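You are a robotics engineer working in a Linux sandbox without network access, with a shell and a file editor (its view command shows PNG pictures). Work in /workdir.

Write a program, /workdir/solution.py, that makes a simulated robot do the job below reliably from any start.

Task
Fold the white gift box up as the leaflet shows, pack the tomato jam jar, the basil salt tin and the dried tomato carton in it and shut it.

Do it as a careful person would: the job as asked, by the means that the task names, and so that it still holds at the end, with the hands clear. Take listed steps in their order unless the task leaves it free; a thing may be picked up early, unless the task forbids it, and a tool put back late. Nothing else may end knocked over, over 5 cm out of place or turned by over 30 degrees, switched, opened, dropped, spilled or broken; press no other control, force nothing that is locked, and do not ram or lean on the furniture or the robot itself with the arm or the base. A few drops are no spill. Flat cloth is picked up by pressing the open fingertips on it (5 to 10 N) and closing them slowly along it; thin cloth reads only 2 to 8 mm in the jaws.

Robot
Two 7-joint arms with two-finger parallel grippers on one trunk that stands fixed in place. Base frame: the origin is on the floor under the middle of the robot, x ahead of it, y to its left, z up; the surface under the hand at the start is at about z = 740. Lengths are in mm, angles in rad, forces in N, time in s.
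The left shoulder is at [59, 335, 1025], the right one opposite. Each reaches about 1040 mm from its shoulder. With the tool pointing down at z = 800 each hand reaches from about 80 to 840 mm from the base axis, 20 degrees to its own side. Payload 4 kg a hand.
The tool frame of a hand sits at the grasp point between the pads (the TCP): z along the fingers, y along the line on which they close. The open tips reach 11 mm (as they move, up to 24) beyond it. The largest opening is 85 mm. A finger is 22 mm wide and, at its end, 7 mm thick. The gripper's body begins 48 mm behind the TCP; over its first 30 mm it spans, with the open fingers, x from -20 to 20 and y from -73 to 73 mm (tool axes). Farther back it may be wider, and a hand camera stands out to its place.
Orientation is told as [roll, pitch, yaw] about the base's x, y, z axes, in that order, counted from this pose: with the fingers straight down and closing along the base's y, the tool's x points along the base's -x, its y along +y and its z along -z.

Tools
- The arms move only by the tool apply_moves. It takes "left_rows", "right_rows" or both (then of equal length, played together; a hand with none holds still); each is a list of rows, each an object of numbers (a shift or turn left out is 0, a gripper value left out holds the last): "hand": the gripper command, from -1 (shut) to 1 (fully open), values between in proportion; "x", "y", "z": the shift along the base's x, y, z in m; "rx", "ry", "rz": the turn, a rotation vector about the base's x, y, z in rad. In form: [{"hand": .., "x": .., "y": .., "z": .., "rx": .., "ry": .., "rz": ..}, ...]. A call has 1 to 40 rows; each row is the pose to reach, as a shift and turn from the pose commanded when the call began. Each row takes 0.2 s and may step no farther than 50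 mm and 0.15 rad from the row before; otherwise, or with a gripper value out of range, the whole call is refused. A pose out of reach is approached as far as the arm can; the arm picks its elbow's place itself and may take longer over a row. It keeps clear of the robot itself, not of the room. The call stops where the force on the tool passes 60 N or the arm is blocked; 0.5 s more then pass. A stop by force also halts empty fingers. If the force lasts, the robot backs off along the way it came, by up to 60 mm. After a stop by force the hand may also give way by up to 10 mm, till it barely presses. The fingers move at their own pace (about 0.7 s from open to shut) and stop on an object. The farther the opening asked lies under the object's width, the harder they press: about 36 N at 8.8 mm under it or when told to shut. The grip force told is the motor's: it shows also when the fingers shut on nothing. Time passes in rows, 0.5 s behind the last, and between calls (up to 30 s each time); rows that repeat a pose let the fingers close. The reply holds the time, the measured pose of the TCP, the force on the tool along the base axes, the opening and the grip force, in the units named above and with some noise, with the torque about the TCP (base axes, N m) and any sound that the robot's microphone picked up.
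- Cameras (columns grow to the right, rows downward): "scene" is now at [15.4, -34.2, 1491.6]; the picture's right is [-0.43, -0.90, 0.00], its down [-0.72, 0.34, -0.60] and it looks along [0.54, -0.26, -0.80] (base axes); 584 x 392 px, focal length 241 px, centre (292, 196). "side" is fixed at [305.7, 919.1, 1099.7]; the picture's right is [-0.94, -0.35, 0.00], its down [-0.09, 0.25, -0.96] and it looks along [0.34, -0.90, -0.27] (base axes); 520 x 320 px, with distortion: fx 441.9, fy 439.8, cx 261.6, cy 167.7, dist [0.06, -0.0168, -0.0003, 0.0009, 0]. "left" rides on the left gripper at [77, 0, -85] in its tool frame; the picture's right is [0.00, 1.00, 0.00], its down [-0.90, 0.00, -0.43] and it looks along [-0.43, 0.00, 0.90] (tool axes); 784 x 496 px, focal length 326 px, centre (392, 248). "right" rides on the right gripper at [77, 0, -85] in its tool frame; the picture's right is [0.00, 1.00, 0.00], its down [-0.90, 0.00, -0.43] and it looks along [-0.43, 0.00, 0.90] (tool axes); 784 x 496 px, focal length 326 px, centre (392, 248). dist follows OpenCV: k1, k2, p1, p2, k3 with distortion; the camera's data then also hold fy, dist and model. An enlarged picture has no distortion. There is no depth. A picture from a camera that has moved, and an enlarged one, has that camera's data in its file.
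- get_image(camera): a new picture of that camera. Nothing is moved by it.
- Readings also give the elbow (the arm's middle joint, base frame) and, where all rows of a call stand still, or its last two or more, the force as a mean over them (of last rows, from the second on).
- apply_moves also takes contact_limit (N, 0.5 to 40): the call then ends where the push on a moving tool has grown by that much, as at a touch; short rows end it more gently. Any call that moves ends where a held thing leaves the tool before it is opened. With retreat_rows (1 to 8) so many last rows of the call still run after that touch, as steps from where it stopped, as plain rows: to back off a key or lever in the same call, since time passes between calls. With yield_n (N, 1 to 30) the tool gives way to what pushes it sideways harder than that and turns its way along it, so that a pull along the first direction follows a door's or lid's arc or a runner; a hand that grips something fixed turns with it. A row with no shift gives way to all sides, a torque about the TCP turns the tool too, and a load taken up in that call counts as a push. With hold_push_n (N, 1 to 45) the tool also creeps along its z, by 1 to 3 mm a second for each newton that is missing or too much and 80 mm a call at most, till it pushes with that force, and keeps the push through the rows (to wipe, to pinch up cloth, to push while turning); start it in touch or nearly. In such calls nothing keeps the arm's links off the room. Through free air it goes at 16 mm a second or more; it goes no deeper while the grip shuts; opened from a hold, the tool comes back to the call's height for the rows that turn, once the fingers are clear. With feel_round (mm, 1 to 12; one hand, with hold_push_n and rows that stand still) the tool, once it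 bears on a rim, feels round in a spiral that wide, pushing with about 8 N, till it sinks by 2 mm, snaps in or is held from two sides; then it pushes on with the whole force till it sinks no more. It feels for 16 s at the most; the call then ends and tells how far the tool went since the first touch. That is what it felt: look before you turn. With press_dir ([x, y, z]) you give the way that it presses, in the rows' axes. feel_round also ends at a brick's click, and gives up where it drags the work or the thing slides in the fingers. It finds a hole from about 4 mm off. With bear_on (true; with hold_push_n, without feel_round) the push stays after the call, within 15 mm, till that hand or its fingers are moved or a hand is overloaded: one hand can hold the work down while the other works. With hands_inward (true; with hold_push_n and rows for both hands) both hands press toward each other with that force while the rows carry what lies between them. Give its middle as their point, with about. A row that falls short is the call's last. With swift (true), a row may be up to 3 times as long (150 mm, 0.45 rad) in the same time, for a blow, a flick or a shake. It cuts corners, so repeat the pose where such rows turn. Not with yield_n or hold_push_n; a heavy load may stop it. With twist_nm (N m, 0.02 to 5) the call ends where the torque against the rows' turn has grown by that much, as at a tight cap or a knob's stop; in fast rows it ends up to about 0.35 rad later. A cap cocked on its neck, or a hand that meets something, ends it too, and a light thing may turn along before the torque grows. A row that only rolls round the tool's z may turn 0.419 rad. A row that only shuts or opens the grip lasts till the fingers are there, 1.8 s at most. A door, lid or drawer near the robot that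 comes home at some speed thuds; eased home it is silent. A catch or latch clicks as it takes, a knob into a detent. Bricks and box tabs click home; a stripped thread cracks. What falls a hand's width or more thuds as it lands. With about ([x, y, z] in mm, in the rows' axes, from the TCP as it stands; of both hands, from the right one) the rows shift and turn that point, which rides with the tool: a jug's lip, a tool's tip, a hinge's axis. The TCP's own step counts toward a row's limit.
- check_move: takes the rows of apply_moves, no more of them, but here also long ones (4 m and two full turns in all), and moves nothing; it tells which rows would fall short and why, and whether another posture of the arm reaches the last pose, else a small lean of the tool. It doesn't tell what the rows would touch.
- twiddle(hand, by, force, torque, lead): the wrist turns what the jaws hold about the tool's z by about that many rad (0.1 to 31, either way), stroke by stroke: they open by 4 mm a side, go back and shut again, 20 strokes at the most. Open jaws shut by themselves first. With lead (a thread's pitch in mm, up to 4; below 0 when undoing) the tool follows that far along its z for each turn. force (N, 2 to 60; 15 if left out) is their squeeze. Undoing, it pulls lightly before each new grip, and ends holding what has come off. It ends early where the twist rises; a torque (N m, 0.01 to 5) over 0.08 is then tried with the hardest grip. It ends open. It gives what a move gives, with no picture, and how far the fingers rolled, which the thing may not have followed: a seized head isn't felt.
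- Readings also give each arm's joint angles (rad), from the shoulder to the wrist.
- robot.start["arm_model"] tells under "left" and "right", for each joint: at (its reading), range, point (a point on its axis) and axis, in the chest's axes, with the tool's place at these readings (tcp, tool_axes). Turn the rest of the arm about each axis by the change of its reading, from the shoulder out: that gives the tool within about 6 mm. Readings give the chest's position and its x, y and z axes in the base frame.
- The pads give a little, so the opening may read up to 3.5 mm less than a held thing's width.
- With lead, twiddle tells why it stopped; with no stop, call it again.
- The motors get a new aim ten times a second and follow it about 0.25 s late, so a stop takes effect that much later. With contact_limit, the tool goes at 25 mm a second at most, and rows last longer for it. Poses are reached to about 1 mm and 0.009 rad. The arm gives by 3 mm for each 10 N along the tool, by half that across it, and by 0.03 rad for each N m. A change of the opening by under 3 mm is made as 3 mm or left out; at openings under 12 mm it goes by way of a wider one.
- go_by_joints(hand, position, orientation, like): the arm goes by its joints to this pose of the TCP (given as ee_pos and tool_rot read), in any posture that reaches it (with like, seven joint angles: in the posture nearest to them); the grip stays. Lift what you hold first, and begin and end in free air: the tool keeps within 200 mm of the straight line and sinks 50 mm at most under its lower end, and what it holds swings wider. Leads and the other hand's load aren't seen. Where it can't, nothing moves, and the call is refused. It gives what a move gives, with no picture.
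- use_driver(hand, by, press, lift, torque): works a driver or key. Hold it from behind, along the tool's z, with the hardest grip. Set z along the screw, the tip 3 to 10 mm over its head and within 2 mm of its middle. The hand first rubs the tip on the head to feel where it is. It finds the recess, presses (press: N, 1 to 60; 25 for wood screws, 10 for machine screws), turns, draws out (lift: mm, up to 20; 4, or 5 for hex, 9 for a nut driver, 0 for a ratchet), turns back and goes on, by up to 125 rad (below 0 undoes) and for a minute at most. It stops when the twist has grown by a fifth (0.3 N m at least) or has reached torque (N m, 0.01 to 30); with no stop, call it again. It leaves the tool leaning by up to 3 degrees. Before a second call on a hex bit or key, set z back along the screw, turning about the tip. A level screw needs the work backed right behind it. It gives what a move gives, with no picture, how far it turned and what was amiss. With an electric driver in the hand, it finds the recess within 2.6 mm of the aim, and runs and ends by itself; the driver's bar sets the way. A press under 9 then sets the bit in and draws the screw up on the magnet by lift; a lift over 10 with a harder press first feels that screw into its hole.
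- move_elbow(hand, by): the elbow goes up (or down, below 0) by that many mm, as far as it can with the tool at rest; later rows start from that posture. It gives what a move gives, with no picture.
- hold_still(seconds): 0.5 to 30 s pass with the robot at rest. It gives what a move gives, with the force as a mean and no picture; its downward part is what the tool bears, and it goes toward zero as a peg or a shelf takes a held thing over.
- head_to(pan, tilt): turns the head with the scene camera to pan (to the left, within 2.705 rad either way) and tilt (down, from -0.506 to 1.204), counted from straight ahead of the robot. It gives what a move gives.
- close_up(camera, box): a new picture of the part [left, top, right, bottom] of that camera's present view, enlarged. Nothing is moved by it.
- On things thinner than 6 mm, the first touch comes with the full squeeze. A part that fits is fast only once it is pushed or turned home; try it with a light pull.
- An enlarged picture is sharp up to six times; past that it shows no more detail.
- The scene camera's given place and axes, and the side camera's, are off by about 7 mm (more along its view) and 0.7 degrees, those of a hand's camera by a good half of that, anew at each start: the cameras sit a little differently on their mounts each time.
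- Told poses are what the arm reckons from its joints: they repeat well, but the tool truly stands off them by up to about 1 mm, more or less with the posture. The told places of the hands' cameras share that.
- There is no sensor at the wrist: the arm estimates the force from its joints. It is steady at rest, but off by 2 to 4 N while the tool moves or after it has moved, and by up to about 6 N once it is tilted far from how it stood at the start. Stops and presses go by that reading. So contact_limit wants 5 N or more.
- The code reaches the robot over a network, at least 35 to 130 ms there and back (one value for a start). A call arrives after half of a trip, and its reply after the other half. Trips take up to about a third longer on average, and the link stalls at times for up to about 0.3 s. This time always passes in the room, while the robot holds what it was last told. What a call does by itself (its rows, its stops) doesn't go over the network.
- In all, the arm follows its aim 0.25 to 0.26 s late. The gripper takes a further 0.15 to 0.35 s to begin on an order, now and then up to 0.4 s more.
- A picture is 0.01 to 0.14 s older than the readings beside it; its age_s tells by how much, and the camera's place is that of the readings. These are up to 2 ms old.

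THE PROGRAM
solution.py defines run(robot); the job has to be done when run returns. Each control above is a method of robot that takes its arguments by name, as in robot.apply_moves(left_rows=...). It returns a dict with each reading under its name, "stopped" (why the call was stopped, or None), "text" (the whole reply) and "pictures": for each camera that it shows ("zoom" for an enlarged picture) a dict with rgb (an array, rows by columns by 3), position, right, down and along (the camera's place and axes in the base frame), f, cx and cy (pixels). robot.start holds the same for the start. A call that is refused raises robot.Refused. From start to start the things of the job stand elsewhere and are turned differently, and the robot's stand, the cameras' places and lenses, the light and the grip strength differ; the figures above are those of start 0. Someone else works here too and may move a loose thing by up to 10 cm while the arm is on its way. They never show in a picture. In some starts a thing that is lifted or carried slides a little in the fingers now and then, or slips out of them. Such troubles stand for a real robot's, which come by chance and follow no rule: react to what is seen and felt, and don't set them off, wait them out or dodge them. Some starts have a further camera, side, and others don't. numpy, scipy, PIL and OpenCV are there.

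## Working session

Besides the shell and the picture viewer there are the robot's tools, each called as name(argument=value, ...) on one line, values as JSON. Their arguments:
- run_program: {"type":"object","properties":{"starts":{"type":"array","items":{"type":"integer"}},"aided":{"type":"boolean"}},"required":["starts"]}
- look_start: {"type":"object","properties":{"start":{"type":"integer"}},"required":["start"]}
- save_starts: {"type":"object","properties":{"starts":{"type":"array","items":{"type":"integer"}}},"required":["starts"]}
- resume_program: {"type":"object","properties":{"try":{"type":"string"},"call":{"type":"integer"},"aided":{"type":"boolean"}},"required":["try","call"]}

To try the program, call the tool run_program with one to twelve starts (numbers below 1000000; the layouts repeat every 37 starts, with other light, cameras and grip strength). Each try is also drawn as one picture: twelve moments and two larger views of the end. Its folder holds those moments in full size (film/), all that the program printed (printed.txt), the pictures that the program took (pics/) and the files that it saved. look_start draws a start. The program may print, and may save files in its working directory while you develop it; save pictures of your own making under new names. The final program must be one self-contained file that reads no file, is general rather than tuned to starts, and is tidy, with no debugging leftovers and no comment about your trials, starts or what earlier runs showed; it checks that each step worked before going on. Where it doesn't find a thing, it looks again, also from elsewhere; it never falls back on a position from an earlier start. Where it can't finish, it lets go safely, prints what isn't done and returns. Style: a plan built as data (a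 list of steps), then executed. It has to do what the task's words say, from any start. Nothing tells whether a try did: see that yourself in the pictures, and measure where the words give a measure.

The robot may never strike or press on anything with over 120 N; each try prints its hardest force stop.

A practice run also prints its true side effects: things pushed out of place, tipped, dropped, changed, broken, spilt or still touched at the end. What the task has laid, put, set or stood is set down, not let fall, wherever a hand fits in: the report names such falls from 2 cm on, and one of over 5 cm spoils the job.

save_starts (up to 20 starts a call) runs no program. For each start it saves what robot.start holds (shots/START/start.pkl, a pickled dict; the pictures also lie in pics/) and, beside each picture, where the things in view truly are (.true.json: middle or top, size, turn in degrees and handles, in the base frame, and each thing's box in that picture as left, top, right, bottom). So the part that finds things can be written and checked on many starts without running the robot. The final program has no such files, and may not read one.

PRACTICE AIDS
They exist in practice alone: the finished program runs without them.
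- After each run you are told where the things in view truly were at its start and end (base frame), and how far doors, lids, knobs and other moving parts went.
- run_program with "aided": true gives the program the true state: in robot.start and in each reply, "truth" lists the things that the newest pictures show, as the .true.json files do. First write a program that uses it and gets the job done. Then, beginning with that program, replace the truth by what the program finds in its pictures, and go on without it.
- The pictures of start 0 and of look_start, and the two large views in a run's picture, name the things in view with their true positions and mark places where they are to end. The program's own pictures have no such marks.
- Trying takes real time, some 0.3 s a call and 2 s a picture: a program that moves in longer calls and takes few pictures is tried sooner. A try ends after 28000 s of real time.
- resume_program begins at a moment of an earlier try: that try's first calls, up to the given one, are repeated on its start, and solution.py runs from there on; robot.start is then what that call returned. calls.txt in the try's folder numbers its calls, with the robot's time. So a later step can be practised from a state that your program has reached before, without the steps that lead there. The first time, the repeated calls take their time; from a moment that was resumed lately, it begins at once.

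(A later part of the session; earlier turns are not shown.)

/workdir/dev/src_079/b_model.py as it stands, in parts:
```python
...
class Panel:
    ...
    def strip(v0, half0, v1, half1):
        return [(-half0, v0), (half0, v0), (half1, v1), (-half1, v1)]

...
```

run_program(starts=[6018], aided=true)

```text
start 6018: the program ran to its end; ended at 770 s after 398 calls; force stops 0; side effects: none; picture: runs/082_start6018/film.png
truly, at the start (base frame, mm): white gift box middle [555.0, 107.0, 741.0], turned 134.0 degrees; tomato jam jar middle [429.0, -239.0, 759.0], turned 97.0 degrees; white gift box inside top [554.0, 106.0, 743.0], turned 134.0 degrees; basil salt tin middle [826.0, -232.0, 753.0], turned -23.0 degrees; dried tomato carton middle [718.0, -126.0, 753.0], turned 85.0 degrees; white gift box right side middle [479.0, 187.0, 741.0], turned to 0.0 degrees (shut 90.0, open 0.0); white gift box front wall middle [632.0, 180.0, 741.0], turned to -0.0 degrees (shut 90.0, open 0.0); white gift box right front ear middle [557.0, 261.0, 741.0], turned to -0.0 degrees (shut 90.0, open 0.0); white gift box right back ear middle [403.0, 114.0, 741.0], turned to 0.0 degrees (shut 90.0, open 0.0); white gift box back wall middle [479.0, 34.0, 741.0], turned to -0.0 degrees (shut 90.0, open 0.0); white gift box wall top middle [652.0, 199.0, 741.0], turned to -0.0 degrees (shut 90.0, open 0.0); white gift box inner wall middle [671.0, 218.0, 741.0], turned to 0.0 degrees (shut 90.0, open 0.0); white gift box left side middle [632.0, 27.0, 741.0], turned to 0.0 degrees (shut 90.0, open 0.0); white gift box left front ear middle [709.0, 102.0, 741.0], turned to -0.0 degrees (shut 90.0, open 0.0); white gift box left back ear middle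 [556.0, -45.0, 741.0], turned to 0.0 degrees (shut 90.0, open 0.0); white gift box left lid wing middle [474.0, -110.0, 741.0], turned to 0.0 degrees (shut 90.0, open 0.0)
truly, at the end (base frame, mm): white gift box middle [550.0, 169.0, 741.0], turned 90.0 degrees; tomato jam jar middle [567.0, 205.0, 762.0], turned 172.0 degrees; white gift box inside top [549.0, 169.0, 743.0], turned 90.0 degrees; basil salt tin middle [567.0, 134.0, 756.0], turned 58.0 degrees; dried tomato carton middle [504.0, 171.0, 756.0], turned 89.0 degrees; white gift box right lid wing middle [546.0, 249.0, 771.0], turned to 93.3 degrees (shut 90.0, open 0.0); white gift box left lid wing middle [547.0, 88.0, 771.0], turned to 93.3 degrees (shut 90.0, open 0.0); white gift box right side middle [550.0, 255.0, 766.0], turned to 89.2 degrees (shut 90.0, open 0.0); white gift box left side middle [551.0, 82.0, 766.0], turned to 90.0 degrees (shut 90.0, open 0.0); white gift box lid middle [543.0, 169.0, 789.0], turned to 92.9 degrees (shut 90.0, open 0.0); white gift box right back ear middle [472.0, 228.0, 766.0], turned to 89.4 degrees (shut 90.0, open 0.0); white gift box left back ear middle [472.0, 109.0, 765.0], turned to 89.4 degrees (shut 90.0, open 0.0); white gift box right front ear middle [629.0, 226.0, 766.0], turned to 89.6 degrees (shut 90.0, open 0.0); white gift box left front ear middle [629.0, 112.0, 766.0], turned to 89.6 degrees (shut 90.0, open 0.0); white gift box wall top middle [629.0, 169.0, 790.0], turned to 85.7 degrees (shut 90.0, open 0.0); white gift box lid flap middle [621.0, 169.0, 769.0], turned to 86.7 degrees (shut 90.0, open 0.0)
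truly, parts that move: white gift box right side turns from 90 (shut) to 0 (open) degrees: 0 at the start, 0 to 160.9 on the way, 89.2 at the end; white gift box front wall turns from 90 (shut) to 0 (open) degrees: -0 at the start, -0 to 90.6 on the way, 89.4 at the end; white gift box right front ear turns from 90 (shut) to 0 (open) degrees: -0 at the start, -77.2 to 167 on the way, 89.6 at the end; white gift box right back ear turns from 90 (shut) to 0 (open) degrees: 0 at the start, -77.2 to 172 on the way, 89.4 at the end; white gift box back wall turns from 90 (shut) to 0 (open) degrees: -0 at the start, -2.4 to 90.5 on the way, 87.4 at the end; white gift box wall top turns from 90 (shut) to 0 (open) degrees: -0 at the start, -0 to 90.5 on the way, 85.7 at the end; white gift box inner wall turns from 90 (shut) to 0 (open) degrees: 0 at the start, 0 to 130.9 on the way, 93.4 at the end; white gift box left side turns from 90 (shut) to 0 (open) degrees: 0 at the start, 0 to 155.8 on the way, 90 at the end
The box is folded, packed and shut.
```

```bash
cd /workdir; cat > gaps.py <<'E'
import re,sys,glob
for d in sorted(glob.glob(f'/workdir/runs/{sys.argv[1]}*')):
    step='';best={}
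    for l in open(d+'/moves.txt'):
        if l.startswith('=='): step=l[3:].strip()
        m=re.search(r' gap(-?\d+)/(-?\d+)',l)
        if m and min(map(int,m.groups()))<int(sys.argv[2]):
            k=(step[-14:],l.split()[2]); best[k]=min(best.get(k,(99,99)),tuple(map(int,m.groups())))
    print(d[-12:],*[f'{a}|{b} {c}/{e};' for (a,b),(c,e) in best.items()])
E
python3 gaps.py 082 30; awk '/== crease the left wing/{p=1} /== crease the flap/{p=0} p' runs/082_start6018/moves.txt | grep -E "bend_over|look" | cut -d' ' -f3-14 | cut -c1-150;  awk '/== pack the basil/{p=1} /== pack the dried/{p=0} p' runs/082_start6018/moves.txt | grep -E "pick|carry" | cut -d' ' -f1,3,7-10,14 | cut -c1-150 | head -14
```

```text
82_start6018  the left side|bend_over:845 0/4;  the left side|bend_over:846 -1/62; the right side|bend_over:845 1/7; the right side|bend_over:846 1/62; left front ear|fold_ear:885 11/26; left front ear|fold_ear:886 11/48; ight front ear|fold_ear:885 12/26; ight front ear|fold_ear:886 12/48;  front wall in|roll_front:928 28/30;  front wall in|roll_front:930 15/22;  front wall in|roll_front:933 11/15;  front wall in|roll_front:934 6/12;  front wall in|roll_front:935 1/8;  front wall in|roll_front:936 0/6;  front wall in|roll_front:938 -11/-3;  front wall in|roll_front:943 -6/38;  left back ear|fold_ear:885 11/26;  left back ear|fold_ear:886 11/47; right back ear|fold_ear:885 12/25; right back ear|fold_ear:886 12/49;  the back wall|fold_back:1009 6/10;  the back wall|fold_back:1010 6/81;  the left wing|bend_over:845 2/4;  the left wing|bend_over:846 2/51; the right wing|bend_over:845 1/4; the right wing|bend_over:846 1/51; shut the lid|swing_lid:1082 28/31; shut the lid|swing_lid:1083 13/14; shut the lid|swing_lid:1084 13/36; shut the lid|shut_lid:1094 16/16; shut the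 lid|shut_lid:1095 15/99;
bend_over:845 L[63.6,216.1,5.9] e12.0 f[8,5,32] R[-0.4,214.6,6.7] e22.9 f[-20,8,45] gap2/4 elb-69 box566,171,90,20 LW=172
bend_over:846 L[110.9,215.2,31.9] e0.8 f[-1,0,1] R[-0.3,214.6,6.8] e23.0 f[-20,8,45] gap2/51 elb-69 box566,171,90,20 LW=93
look 567,171,90.1 LW=95 err 0.6,0.1,0.1 ag376/408
bend_over:845 L[0.0,215.1,6.4] e14.5 f[16,1,47] R[-66.4,215.0,6.1] e12.4 f[-13,6,25] gap1/4 elb-14 box566,171,90,21 RW=172
bend_over:846 L[-0.0,215.0,6.5] e14.6 f[16,1,47] R[-112.8,215.6,31.8] e0.9 f[1,0,1] gap1/51 elb-43 box566,171,90,21 RW=93
look 567,171,90.0 RW=97 err -0.2,-0.1,0.0 ag367/431
313 pick:1187 R[-407.4,-233.5,101.0] e0.8 f[0,2,0] o75.6/0 z762,753,753,764,814,772,778,762
315 pick:1195 R[-402.8,-265.0,56.2] e0.6 f[1,0,2] o75.6/0 z762,753,753,764,814,772,778,762
316 pick:1196 R[-400.7,-277.7,6.2] e1.1 f[0,1,1] o75.6/0 z762,753,753,764,814,772,778,762
317 pick:1200 R[-400.9,-278.8,6.2] e0.4 f[0,2,1] o49.6/16 z762,753,753,764,814,772,778,762
321 carry:1226 R[-401.0,-278.5,52.9] e1.1 f[1,2,-1] o49.6/17 z762,800,753,764,814,772,778,762
329 carry:1227 R[-36.1,-16.7,72.6] e1.1 f[2,0,0] o49.6/17 z762,819,753,764,814,772,778,762,873
```

```bash
cd /workdir; ls; ls src; wc -l src/*.py; cat src/g_fold.py
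```

```text
__pycache__
dev
ed.py
gaps.py
geo.py
pics
prof.py
rect.py
runs
sheet075.png
sheet078.png
sheet27.png
shots
solution.py
src
start0
summ.py
t1.py
t10.py
t11.py
t12.py
t13.py
t14.py
t15.py
t16.py
t2.py
t3.py
t4.py
t5.py
t6.py
t7.py
t8.py
t9.py
t_col.py
t_flat.py
t_goods.py
t_goods2.py
tl.py
tl_add.py
topm.py
v.png
a_head.py
b_model.py
c_see.py
d_goods.py
e_arms.py
f_job.py
g_fold.py
h_pack.py
i_plan.py
mk.sh
x_exp.py
z_dbg.py
   55 src/a_head.py
  132 src/b_model.py
  169 src/c_see.py
   88 src/d_goods.py
  188 src/e_arms.py
   76 src/f_job.py
  387 src/g_fold.py
  171 src/h_pack.py
   93 src/i_plan.py
    9 src/x_exp.py
  121 src/z_dbg.py
 1489 total


# ---------------------------------------------------------------- steps: getting the blank into place

FRONT_WORK_X, LID_WORK_X = 485.0, 548.0  # where both hands reach the front wall, and the lid
DRAG_GAIN = 1.15  # the blank lags behind the fingertips that drag it


def survey(job):
    """Find the blank and the goods, and bring both arms into a posture in which the wrists turn freely."""
    arms = job.arms
    views = [job.view(camera) for camera in (*HANDS, "scene")]
    for hand, s in SIGN.items():
        arms.call("go_by_joints", hand=hand, position=[430, s * 250, 1000], orientation=[0, 0, math.pi],
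                  like=[-0.1, 0.4, -0.5, 1.6, 0.2, 1.2, -0.3] if hand == "left" else [0.2, 0.4, 0, 1.6, 0, 1.2, 0])
        arms.aim_where_it_is([hand])
    arms.call("head_to", pan=-0.05, tilt=0.9)
    views.append(job.view("scene"))
    job.note_goods(views)
    job.box = search_box(Box(580, 60, 50), views[:3], 200, 180)[0]
    job.box = fit_box(job.box, views[:3], {}, calibrate=True)
    job.look()
    job.found = True
    beside = [place[1] + good.length / 2 + (185 if place[0] < 680 else 120) for good, place in job.places.items()]
    job.lane = float(np.clip(max(beside, default=200), 170, 215))


def drag_cost(job, way):
    """How near the blank comes to the goods and to the things at the back and left, on a way through these places."""
    rim = np.concatenate([panel.corners + k * (np.roll(panel.corners, -1, 0) - panel.corners)
                          for panel in PANELS.values() for k in (0, 0.25, 0.5, 0.75)])
    places = [a + k * (b - a) for a, b in zip(way, way[1:]) for k in np.linspace(0, 1, 9)]
    rims = np.array([(rim @ turn("z", yaw).T)[:, :2] + (x, y) for x, y, yaw in places])
    room = [max(700, rims[0, :, 0].max()) - rims[..., 0].max(), max(530, rims[0, :, 1].max()) - rims[..., 1].max()]
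    for good, place in job.places.items():
        gaps = np.linalg.norm(rims - place[:2], axis=-1).min(1) - good.length / 2
        room.append(gaps.min() - min(30, gaps[0]))
    return -np.minimum(room, 0).sum() + 0.02 * sum(np.linalg.norm((b - a) * (1, 1, 2)) for a, b in zip(way, way[1:]))


def drag_blank(job):
    """Slide and turn the blank under two fingertips, one stretch of the way to the work place."""
    box = job.box
    here, goal = vec(box.x, box.y, 90 + wrap(box.yaw - 90)), vec(FRONT_WORK_X, job.lane, 90)
    ways = [[here, here + (goal - here) * (kx, ky, kt) + (0, dy, 0), goal]
            for kx in (0, 0.5, 1) for ky, dy in ((0.5, 0), (1, 0), (1, 50)) for kt in (0, 0.3, 0.6, 1)]
    way = min([[here, goal]] + ways, key=lambda way: drag_cost(job, way) + 0.5 * len(way))
    stretch = (way[1] - here) * DRAG_GAIN
    stretch *= min(1, 60 / max(abs(stretch[2]), 1))

    def fingers(w, *ks):
        spots = [Box(box.x + k * stretch[0], box.y + k * stretch[1], 90 + (k - 0.5) * stretch[2]) for k in ks]
        return {hand: [finger(spot, s * 105, 0, w, s * 245, s * 12) for spot in spots] for hand, s in SIGN.items()}

    job.travel(**{hand: poses[0] for hand, poses in fingers(14, 0).items()})
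    job.arms.move(fingers(-1, 0), step=4)
    job.arms.move(fingers(-1, *np.linspace(0, 1, 9)), step=10, swing=0.06)
    job.arms.move(fingers(14, 1), step=8, wait=0)
    job.box = Box(*(here + stretch / DRAG_GAIN))
    job.look()


def blank_in_place(job):
    return abs(job.box.x - FRONT_WORK_X) < 18 and abs(job.box.y - job.lane - 5) < 18 and abs(wrap(job.box.yaw - 90)) < 5


def calibrate(job):
    """Find how the hand cameras sit on their mounts, from pictures of the flat blank taken from three sides."""
    views = []
    for spin, v, lean_v in ((CAMERA_FRONT, 140, -10), (CAMERA_BACK, -60, 10)):
        job.travel(**{hand: finger(job.box, s * 160, v, 160, spin, s * 15, lean_v) for hand, s in SIGN.items()})
        views += [job.view(hand) for hand in HANDS]
    views += job.views_of_box()
    box = fit_box(job.box, views, {}, calibrate=True, rounds=ROUNDS[:1] + ROUNDS)
    job.calibrated = share(box, views, 3) > 0.6 and share(box, views[-2:]) > 0.6
    if job.calibrated:
        job.box = box
    else:
        job.look()


# ---------------------------------------------------------------- steps: folding

BRACE = {"left": 7.5, "right": 4.0}  # how far a holding hand is shifted against the other hand's push
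BACK_REST = 16.0  # a fold of the back wall at which the open box still rests on its base


def holder(box, hand, u, v, w, lean):
    """A fingertip on the card, leaning to its own side to leave room for the other hand."""
    return finger(box, u, v, w, SIGN[hand] * CAMERA_OUT, SIGN[hand] * lean)


def way_down(box, hold, v):
    """The poses hold(v, w) down to just above the card. A raised lid is rocked onto the table that way, and let up gently."""
    return [hold(81.5 + (v - 81.5) * cos(a), 12 + (v - 81.5) * sin(a)) for a in np.linspace(box.folds["back wall"], 0, 4)]


def lift_edge(job, hand, edge, crease, length, fold, force):
    """Press a fingertip against a panel's cut edge with about this force and carry it up round the crease.

    edge(a, w) is the pose with the fingertip a out from the box's middle and w high. The arm is the
    spring that keeps up the force. Returns how far out the crease was felt to lie.
    """
    arms = job.arms
    if fold > 35:
        arms.go(hand, edge(crease + length + 9, 14), edge(crease + 20, 24), step=6)
        return crease
    fold = fold if fold > 4 else 0
    out, light = edge(cos(fold), sin(fold)).at - edge(0, 0).at, 7 + length / 4.8
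    level = length * sin(fold) if fold else -4

    def arc(angle, preload):
        return edge(felt + (length - preload) * cos(angle), 1 + (length - preload) * sin(angle) if angle else -0.5)

    felt = crease
    arms.go(hand, edge(crease + length + 9, level), step=6)
    idle = arms.force(hand)
    arms.go(hand, edge(crease + length * cos(fold) - 1, level), arc(fold, light).shifted(vec(0, 0, 0 if fold else -3.5)), step=5)
    stiffness = (arms.force(hand) - idle) @ out / max(arms.lag(hand) @ out, 1)
    aimed, firm = light, float(np.clip(force / max(stiffness, 1), light - 2, light + 5))
    for angle in (0, 0, 6, 12, 18):
        felt += (arms.lag(hand) @ out - aimed) / cos(fold)
        if abs(felt - crease) > 14:
            raise Stuck("the fingertip isn't on the panel's edge")
        aimed = firm
        arms.go(hand, arc(fold + angle, firm), step=3, wait=0)
    for angle in np.arange(fold + 22, 59, 4):
        arms.go(hand, arc(angle, np.interp(angle, (32, 56), (firm, min(firm, light)))), step=3, wait=0)
    return felt


def bend_over(job, hand, edge, crease, length, low):
    """Push a raised panel right over, so that it springs back to stand upright."""
    def path(*points):
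        return [edge(crease + a * length / 48, w * length / 48 if w > 0 else w, 0) for a, w in points]

    job.arms.go(hand, *path((8, 31), (-3, 34), (-19, 30), (-31, 18), (-35, low)), step=5, wait=2)
    job.arms.go(hand, *path((-31, 25), (-7, 38), (24, 38)), step=8)


def fold_up(job, hand, name, crease, length, v, low):
    """Fold a side or a wing upright with the hand on its side, while the other holds the card down."""
    box, s, other = job.box, SIGN[hand], OTHER[hand]

    def edge(a, w, lean=-5):
        return finger(box, s * a, v, w, s * CAMERA_OUT, s * lean, edge=FACE)

    hold = partial(holder, box, other, 0, lean=25)
    down = way_down(box, hold, v)
    job.travel(**{hand: edge(crease + length + 9 + box.folds["back wall"], 12), other: down[0]})
    job.arms.go(other, *down, step=8, wait=0)
    job.arms.press(other, hold(v, -3), 42, brace=BRACE[other] * (edge(1, 0).at - edge(0, 0).at))
    crease = lift_edge(job, hand, edge, crease, length, box.folds[name], force=27)
    bend_over(job, hand, edge, crease, length, low)
    job.arms.go(other, *down[::-1], step=6, wait=0)


def fold_side(job, hand):
    fold_up(job, hand, f"{hand} side", 86.5, 48.1, v=0, low=2)


def fold_wing(job, hand):
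    fold_up(job, hand, f"{hand} wing", 82, 39.5, v=215, low=-6)


def fold_ear(job, hand, end, over):
    """Sweep an ear of a raised side inward, past square; end is -1 at the front and 1 at the back."""
    box, s, other = job.box, SIGN[hand], OTHER[hand]

    def behind(angle, gap=0):
        off = 1.5 + gap + 11 * abs(cos(angle)) + 10 * abs(sin(angle))
        u, v = 86.5 - 38 * sin(angle) + off * cos(angle), 78.3 + 38 * cos(angle) + off * sin(angle)
        return finger(box, s * u, end * v, 20, s * CAMERA_OUT)

    job.travel(**{hand: behind(0, gap=42), other: holder(box, other, 0, -end * 20, 12, 20)})
    job.arms.press(other, holder(box, other, 0, -end * 20, -3, 20), 16)
    job.arms.go(hand, *map(behind, np.linspace(0, over, 18)), step=8, wait=2)
    job.arms.go(hand, *map(behind, np.linspace(over, 60, 8)), step=12)


def front_finger(box, out, w, lean=0):
    return finger(box, 0, -out, w, CAMERA_FRONT, lean_v=lean, edge=FACE)


def inner_finger(box, v, w):
    return finger(box, 0, v, w, CAMERA_BACK, -8, 28, edge=FACE)


def curl_inner_wall(job):
    """Break the inner wall's crease while the front wall still lies flat."""
    arms = job.arms
    outer, inner = partial(front_finger, job.box), partial(inner_finger, job.box)
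    job.travel(left=outer(195, 25, 4), right=inner(25, 25))
    arms.press("right", inner(25, 2), 28)
    arms.go("left", outer(190, -7, 4), step=5)
    arms.go("left", outer(168, -7, 4), step=4)
    arms.go("left", *[outer(133 + 32 * cos(a), 1 + 32 * sin(a), 4) for a in range(0, 61, 5)], outer(135, 33, 4), step=3, wait=0)
    arms.go("left", outer(152, 52, 4), outer(188, 60), step=10, wait=0)


def roll_front(job):
    """Raise the front wall, then roll the inner wall over the ears until its tabs click into the slots."""
    arms = job.arms
    outer, inner = partial(front_finger, job.box), partial(inner_finger, job.box)
    risen, clicks = min(job.box.folds["front wall"], 78), arms.clicks

    def arc(angle, radius):
        return outer(81.5 + radius * cos(angle), 1.5 + radius * sin(angle), -0.4 * max(0, angle - 50))

    job.travel(left=outer(195, 12) if risen < 12 else arc(risen - 5, 120), right=inner(25, 25))
    arms.press("right", inner(25, 2), 28)
    if risen < 12:
        arms.go("left", outer(150, 13), outer(132, 15), outer(126, 18), step=5, wait=0)
    else:
        arms.go("left", arc(risen + 2, 95), arc(risen + 8, 68), arc(risen + 12, 47), step=5, wait=0)
    arms.go("left", *[arc(a, 47) for a in np.linspace(max(25, risen + 15), 95, 15)], step=5, wait=0)
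    arms.go("left", outer(73, 45, -22), step=4)
    if arms.lag("left")[2] < 6:
        raise Stuck("the fingertip isn't on top of the front wall")
    arms.go("right", inner(25, 30), inner(0, 100), inner(-52, 98), inner(-50, 72), step=12)
    for a in range(0, 81, 20):
        arms.go("right", inner(-77 + 30 * cos(a), 52 - 30 * sin(a)), step=4, wait=0)
        if arms.lag("right")[2] > 20 or arms.lag("left")[2] < 4:
            raise Stuck("the inner wall doesn't roll in")
    arms.go("right", inner(-76, 20), step=3)
    arms.go("right", inner(-81, 20), step=3)
    arms.go("right", inner(-86, 20), step=3)
    arms.go("left", outer(68, 36, -22), step=4)
    for w in (31, 26, 22):
        arms.go("left", finger(job.box, 0, -66, w, CAMERA_FRONT, 8, -5, edge=FACE), step=4, swing=0.06, wait=2)
        if arms.clicks >= clicks + 2:
            job.locked, job.box = True, job.box.folded(LOCKED)
        if job.locked or arms.push("left") > 46:
            break
    arms.go("right", inner(-40, 25), inner(-10, 90), step=12)
    arms.go("left", outer(70, 55, -8), outer(85, 110, -22), step=10)


def find_table_edge(job):
    """Feel, beside the lid, how near to the robot the table still bears a fingertip."""
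    for x in range(225, 400, 25):
        spot = Box(x, job.box.y - 175, 90)
        if x == 225:
            job.travel(right=finger(spot, 0, 0, 12, -CAMERA_OUT, -10))
        job.arms.go("right", finger(spot, 0, 0, 12, -CAMERA_OUT, -10), finger(spot, 0, 0, -6, -CAMERA_OUT, -10), step=6, wait=2)
        borne = job.arms.lag("right")[2] > 3
        job.arms.go("right", finger(spot, 0, 0, 12, -CAMERA_OUT, -10), step=9, wait=0)
        if borne:
            job.table_edge = x
            return


def flap_work_x(job):
    return job.table_edge + 345


def shift_tray(job, to_x):
    """Take the tray by its front wall and move it along the table."""
    arms, box, goal = job.arms, job.box, Box(to_x(job), job.lane, 90)

    def wall(place, w, opening):
        return finger(place, 0, -78.1, w, CAMERA_OUT, 10, opening=opening)

    job.travel(left=wall(box, 70, 36), right=finger(box, -220, 60, 150, -CAMERA_OUT, -15))
    arms.go("left", wall(box, 24, 36), wall(box, 24, 0), step=12, wait=4)
    if not 6 < arms.pose("left").opening < 15:
        raise Stuck("the front wall isn't between the fingers")
    arms.go("left", wall(box, 26, 0), wall(goal, 26, 0), wall(goal, 24, 0), step=12, swing=0.05)
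    job.box = replace(goal, folds=box.folds)
    arms.go("left", wall(goal, 24, 30), wait=3)
    arms.go("left", wall(goal, 80, 30), step=20, wait=0)


def tray_at(job, to_x):
    return abs(job.box.x - to_x(job)) < 12 and abs(job.box.y - job.lane) < 20 and abs(wrap(job.box.yaw - 90)) < 5


def fold_back(job):
    """Fold the back wall square to the base: the left hand pins it on the table while the right swings the tray up.

    The fold can't stay so until the lid is shut. It is eased back far enough for the box to rest on its base.
    """
    arms, box = job.arms, job.box
    rest = box.folds["back wall"]

    def side(swung, opening, back=0):
        radius, lean = np.interp(swung, (30, 50), (112, 108)), np.interp(swung, (30, 60, 90), (15, 45, 50))
        v, w = 81.5 - radius * cos(swung) + 30 * sin(swung), 1.5 + radius * sin(swung) + 30 * cos(swung)
        return finger(box, -86.5, v, w, CAMERA_BACK, 0, lean, opening, depth=14 + back)

    def pin(v, w):
        return finger(box, -8, v, w, CAMERA_OUT, 20, np.interp(v, (112, 205), (15, 0)))

    job.travel(left=pin(112, 12 + rest / 2), right=side(rest, 30, 45))
    arms.press("left", pin(112, -3), 32)
    arms.go("right", side(rest, 30), side(rest, 0), step=12, wait=4)
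    if arms.pose("right").opening < 1.5:
        raise Stuck("the side isn't between the fingers")
    arms.go("right", *[side(a, 0) for a in np.linspace(rest, 32, 6)], step=6)
    arms.go("left", pin(114, 14), pin(205, 14), pin(205, -3), step=12)
    arms.go("right", *[side(a, 0) for a in range(42, 93, 10)], step=7, wait=2)
    arms.go("right", *[side(a, 0) for a in np.linspace(80, BACK_REST, 7)], step=8)
    job.box = box.folded({"back wall": BACK_REST})
    arms.go("right", side(BACK_REST, 24), wait=3)
    arms.go("right", side(BACK_REST, 24, 55), step=20, wait=0)
    arms.go("left", *way_down(job.box, pin, 205)[::-1], step=6)


def fold_flap(job, over=105):
    """Crease the lid's flap only part way: what spring is left in it holds the shut lid."""
    arms, box = job.arms, job.box

    def edge(a, w, lean=-5):
        return finger(box, 0, a, w, CAMERA_BACK, -12, lean, edge=FACE)

    def hold(v, w):
        return finger(box, 0, v, w, CAMERA_FRONT, 12, -20)

    def arc(angle):
        return edge(crease + 30 * cos(angle), 1.5 + 30 * sin(angle), 0)

    down = way_down(box, hold, 185)
    job.travel(left=down[0], right=edge(340, 12))
    arms.go("left", *down, step=8, wait=0)
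    arms.press("left", hold(185, -3), 42, brace=3 * (edge(1, 0).at - edge(0, 0).at))
    crease = lift_edge(job, "right", edge, 282.6, 39, box.folds["flap"], force=22)
    arms.go("right", *map(arc, np.linspace(75, over, 6)), step=5, wait=2)
    _, v, w = (arms.pose("right").at - edge(crease, 1.5, 0).at) @ turn("z", box.yaw)
    arms.go("right", arc(2 * over - math.degrees(math.atan2(w, v))))
    arms.go("right", arc(over), arc(90), edge(crease + 32, 32, 0), step=8)
    arms.go("left", *down[::-1], step=6, wait=0)


def under_lid(box, wall, lid, out, lean, back=0):
    """The right fingers against the lid's outer face, out from its crease, with the back wall and lid at these folds."""
    slope = wall + lid
    v, w = 81.5 + 48 * cos(wall) + out * cos(slope) + 1.5 * sin(slope), 1.5 + 48 * sin(wall) + out * sin(slope) - 1.5 * cos(slope)
    return finger(box, 0, v, w, CAMERA_BACK, -15, lean, edge=FACE, depth=TIP - back)


def shovel_up(box, start, lid=0):
    """The way on which the right fingers slide under the lid's end and push the back wall upright."""
    if lid > 15:
        return [under_lid(box, wall, lid, 120, 35) for wall in np.linspace(start, 90, 5)]
    return ([under_lid(box, start, 0, 160, 15 + max(0, start - 10) / 2, 14)]
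            + [under_lid(box, wall, 4, 154, 10 + wall / 2, 14) for wall in (14, 20, 30, 40, 50) if wall > start + 3]
            + [under_lid(box, wall, 7, out, 35) for wall, out in ((55, 136), (65, 130), (75, 125), (85, 125), (90, 125))])


def on_lid(box, lid, out, sink, lean):
    """The right fingers on the lid, out from its crease and sunk into it, with the back wall upright."""
    v, w = 81.5 - out * sin(lid) + (1.5 - sink) * cos(lid), 49.4 + out * cos(lid) + (1.5 - sink) * sin(lid)
    return finger(box, 0, v, w, CAMERA_BACK, -12, lean, edge=FACE if lean <= 90 - lid else -FACE, depth=TIP + 1.4)


def swing_lid(job):
    """The right hand swings the lid over; the left holds the tray and tucks the flap in behind the front wall."""
    arms, box = job.arms, job.box
    wall, lid, over = box.folds["back wall"], box.folds["lid"], partial(on_lid, box)

    def at_wall(v, w, lean):
        return finger(box, 0, v, w, CAMERA_FRONT, 12, -lean, edge=FACE)

    behind = under_lid(box, wall - 12, lid, 130, 35) if lid > 15 else under_lid(box, wall - 8, 0, 195, 25, 14)
    job.travel(left=at_wall(-70, 68, 24), right=behind)
    arms.go("left", at_wall(-70, 57, 24), at_wall(-66, 45, 24), step=6)
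    job.box = box.folded({"back wall": 50, "lid": 35})
    arms.go("right", *shovel_up(box, wall - 6, lid), step=12)
    arms.go("right", over(max(25, lid), 115, 1, 35), over(max(40, lid), 90, 1, 30), over(50, 60, 2, 25), over(54, 40, 2, 20), step=10)
    arms.go("left", at_wall(-72, 63, 24), at_wall(-115, 80, 8), step=12)
    arms.go("right", over(66, 40, 2, 15), step=4)
    arms.go("left", at_wall(-94, 79, 8), at_wall(-87, 68, 8), at_wall(-78, 60, 8), at_wall(-69, 56, 8), step=4, wait=2)
    arms.go("left", at_wall(-68, 42, 8), step=5)
    arms.go("right", over(66, 40, 0, 15), over(67, 110, 0, 20), step=12)
    arms.go("right", over(76, 92, 2, 16), over(81, 92, 2, 16), step=5, wait=2)
    arms.go("left", at_wall(-70, 55, 8), at_wall(-105, 62, 8), step=6)


def shut_lid(job):
    """Swing the lid over, unless it already lies in the tray's mouth, and press it home."""
    over = partial(on_lid, job.box)
    if job.box.folds["back wall"] + job.box.folds["lid"] < 160:
        swing_lid(job)
    else:
        job.travel(left=finger(job.box, 250, 20, 170, CAMERA_OUT, 15), right=over(70, 100, -15, 10))
    job.arms.go("right", over(90, 100, 2.5, 10), step=4, wait=2)
    job.arms.go("right", over(90, 100, -10, 10), over(90, -100, -190, 10), step=15)
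```

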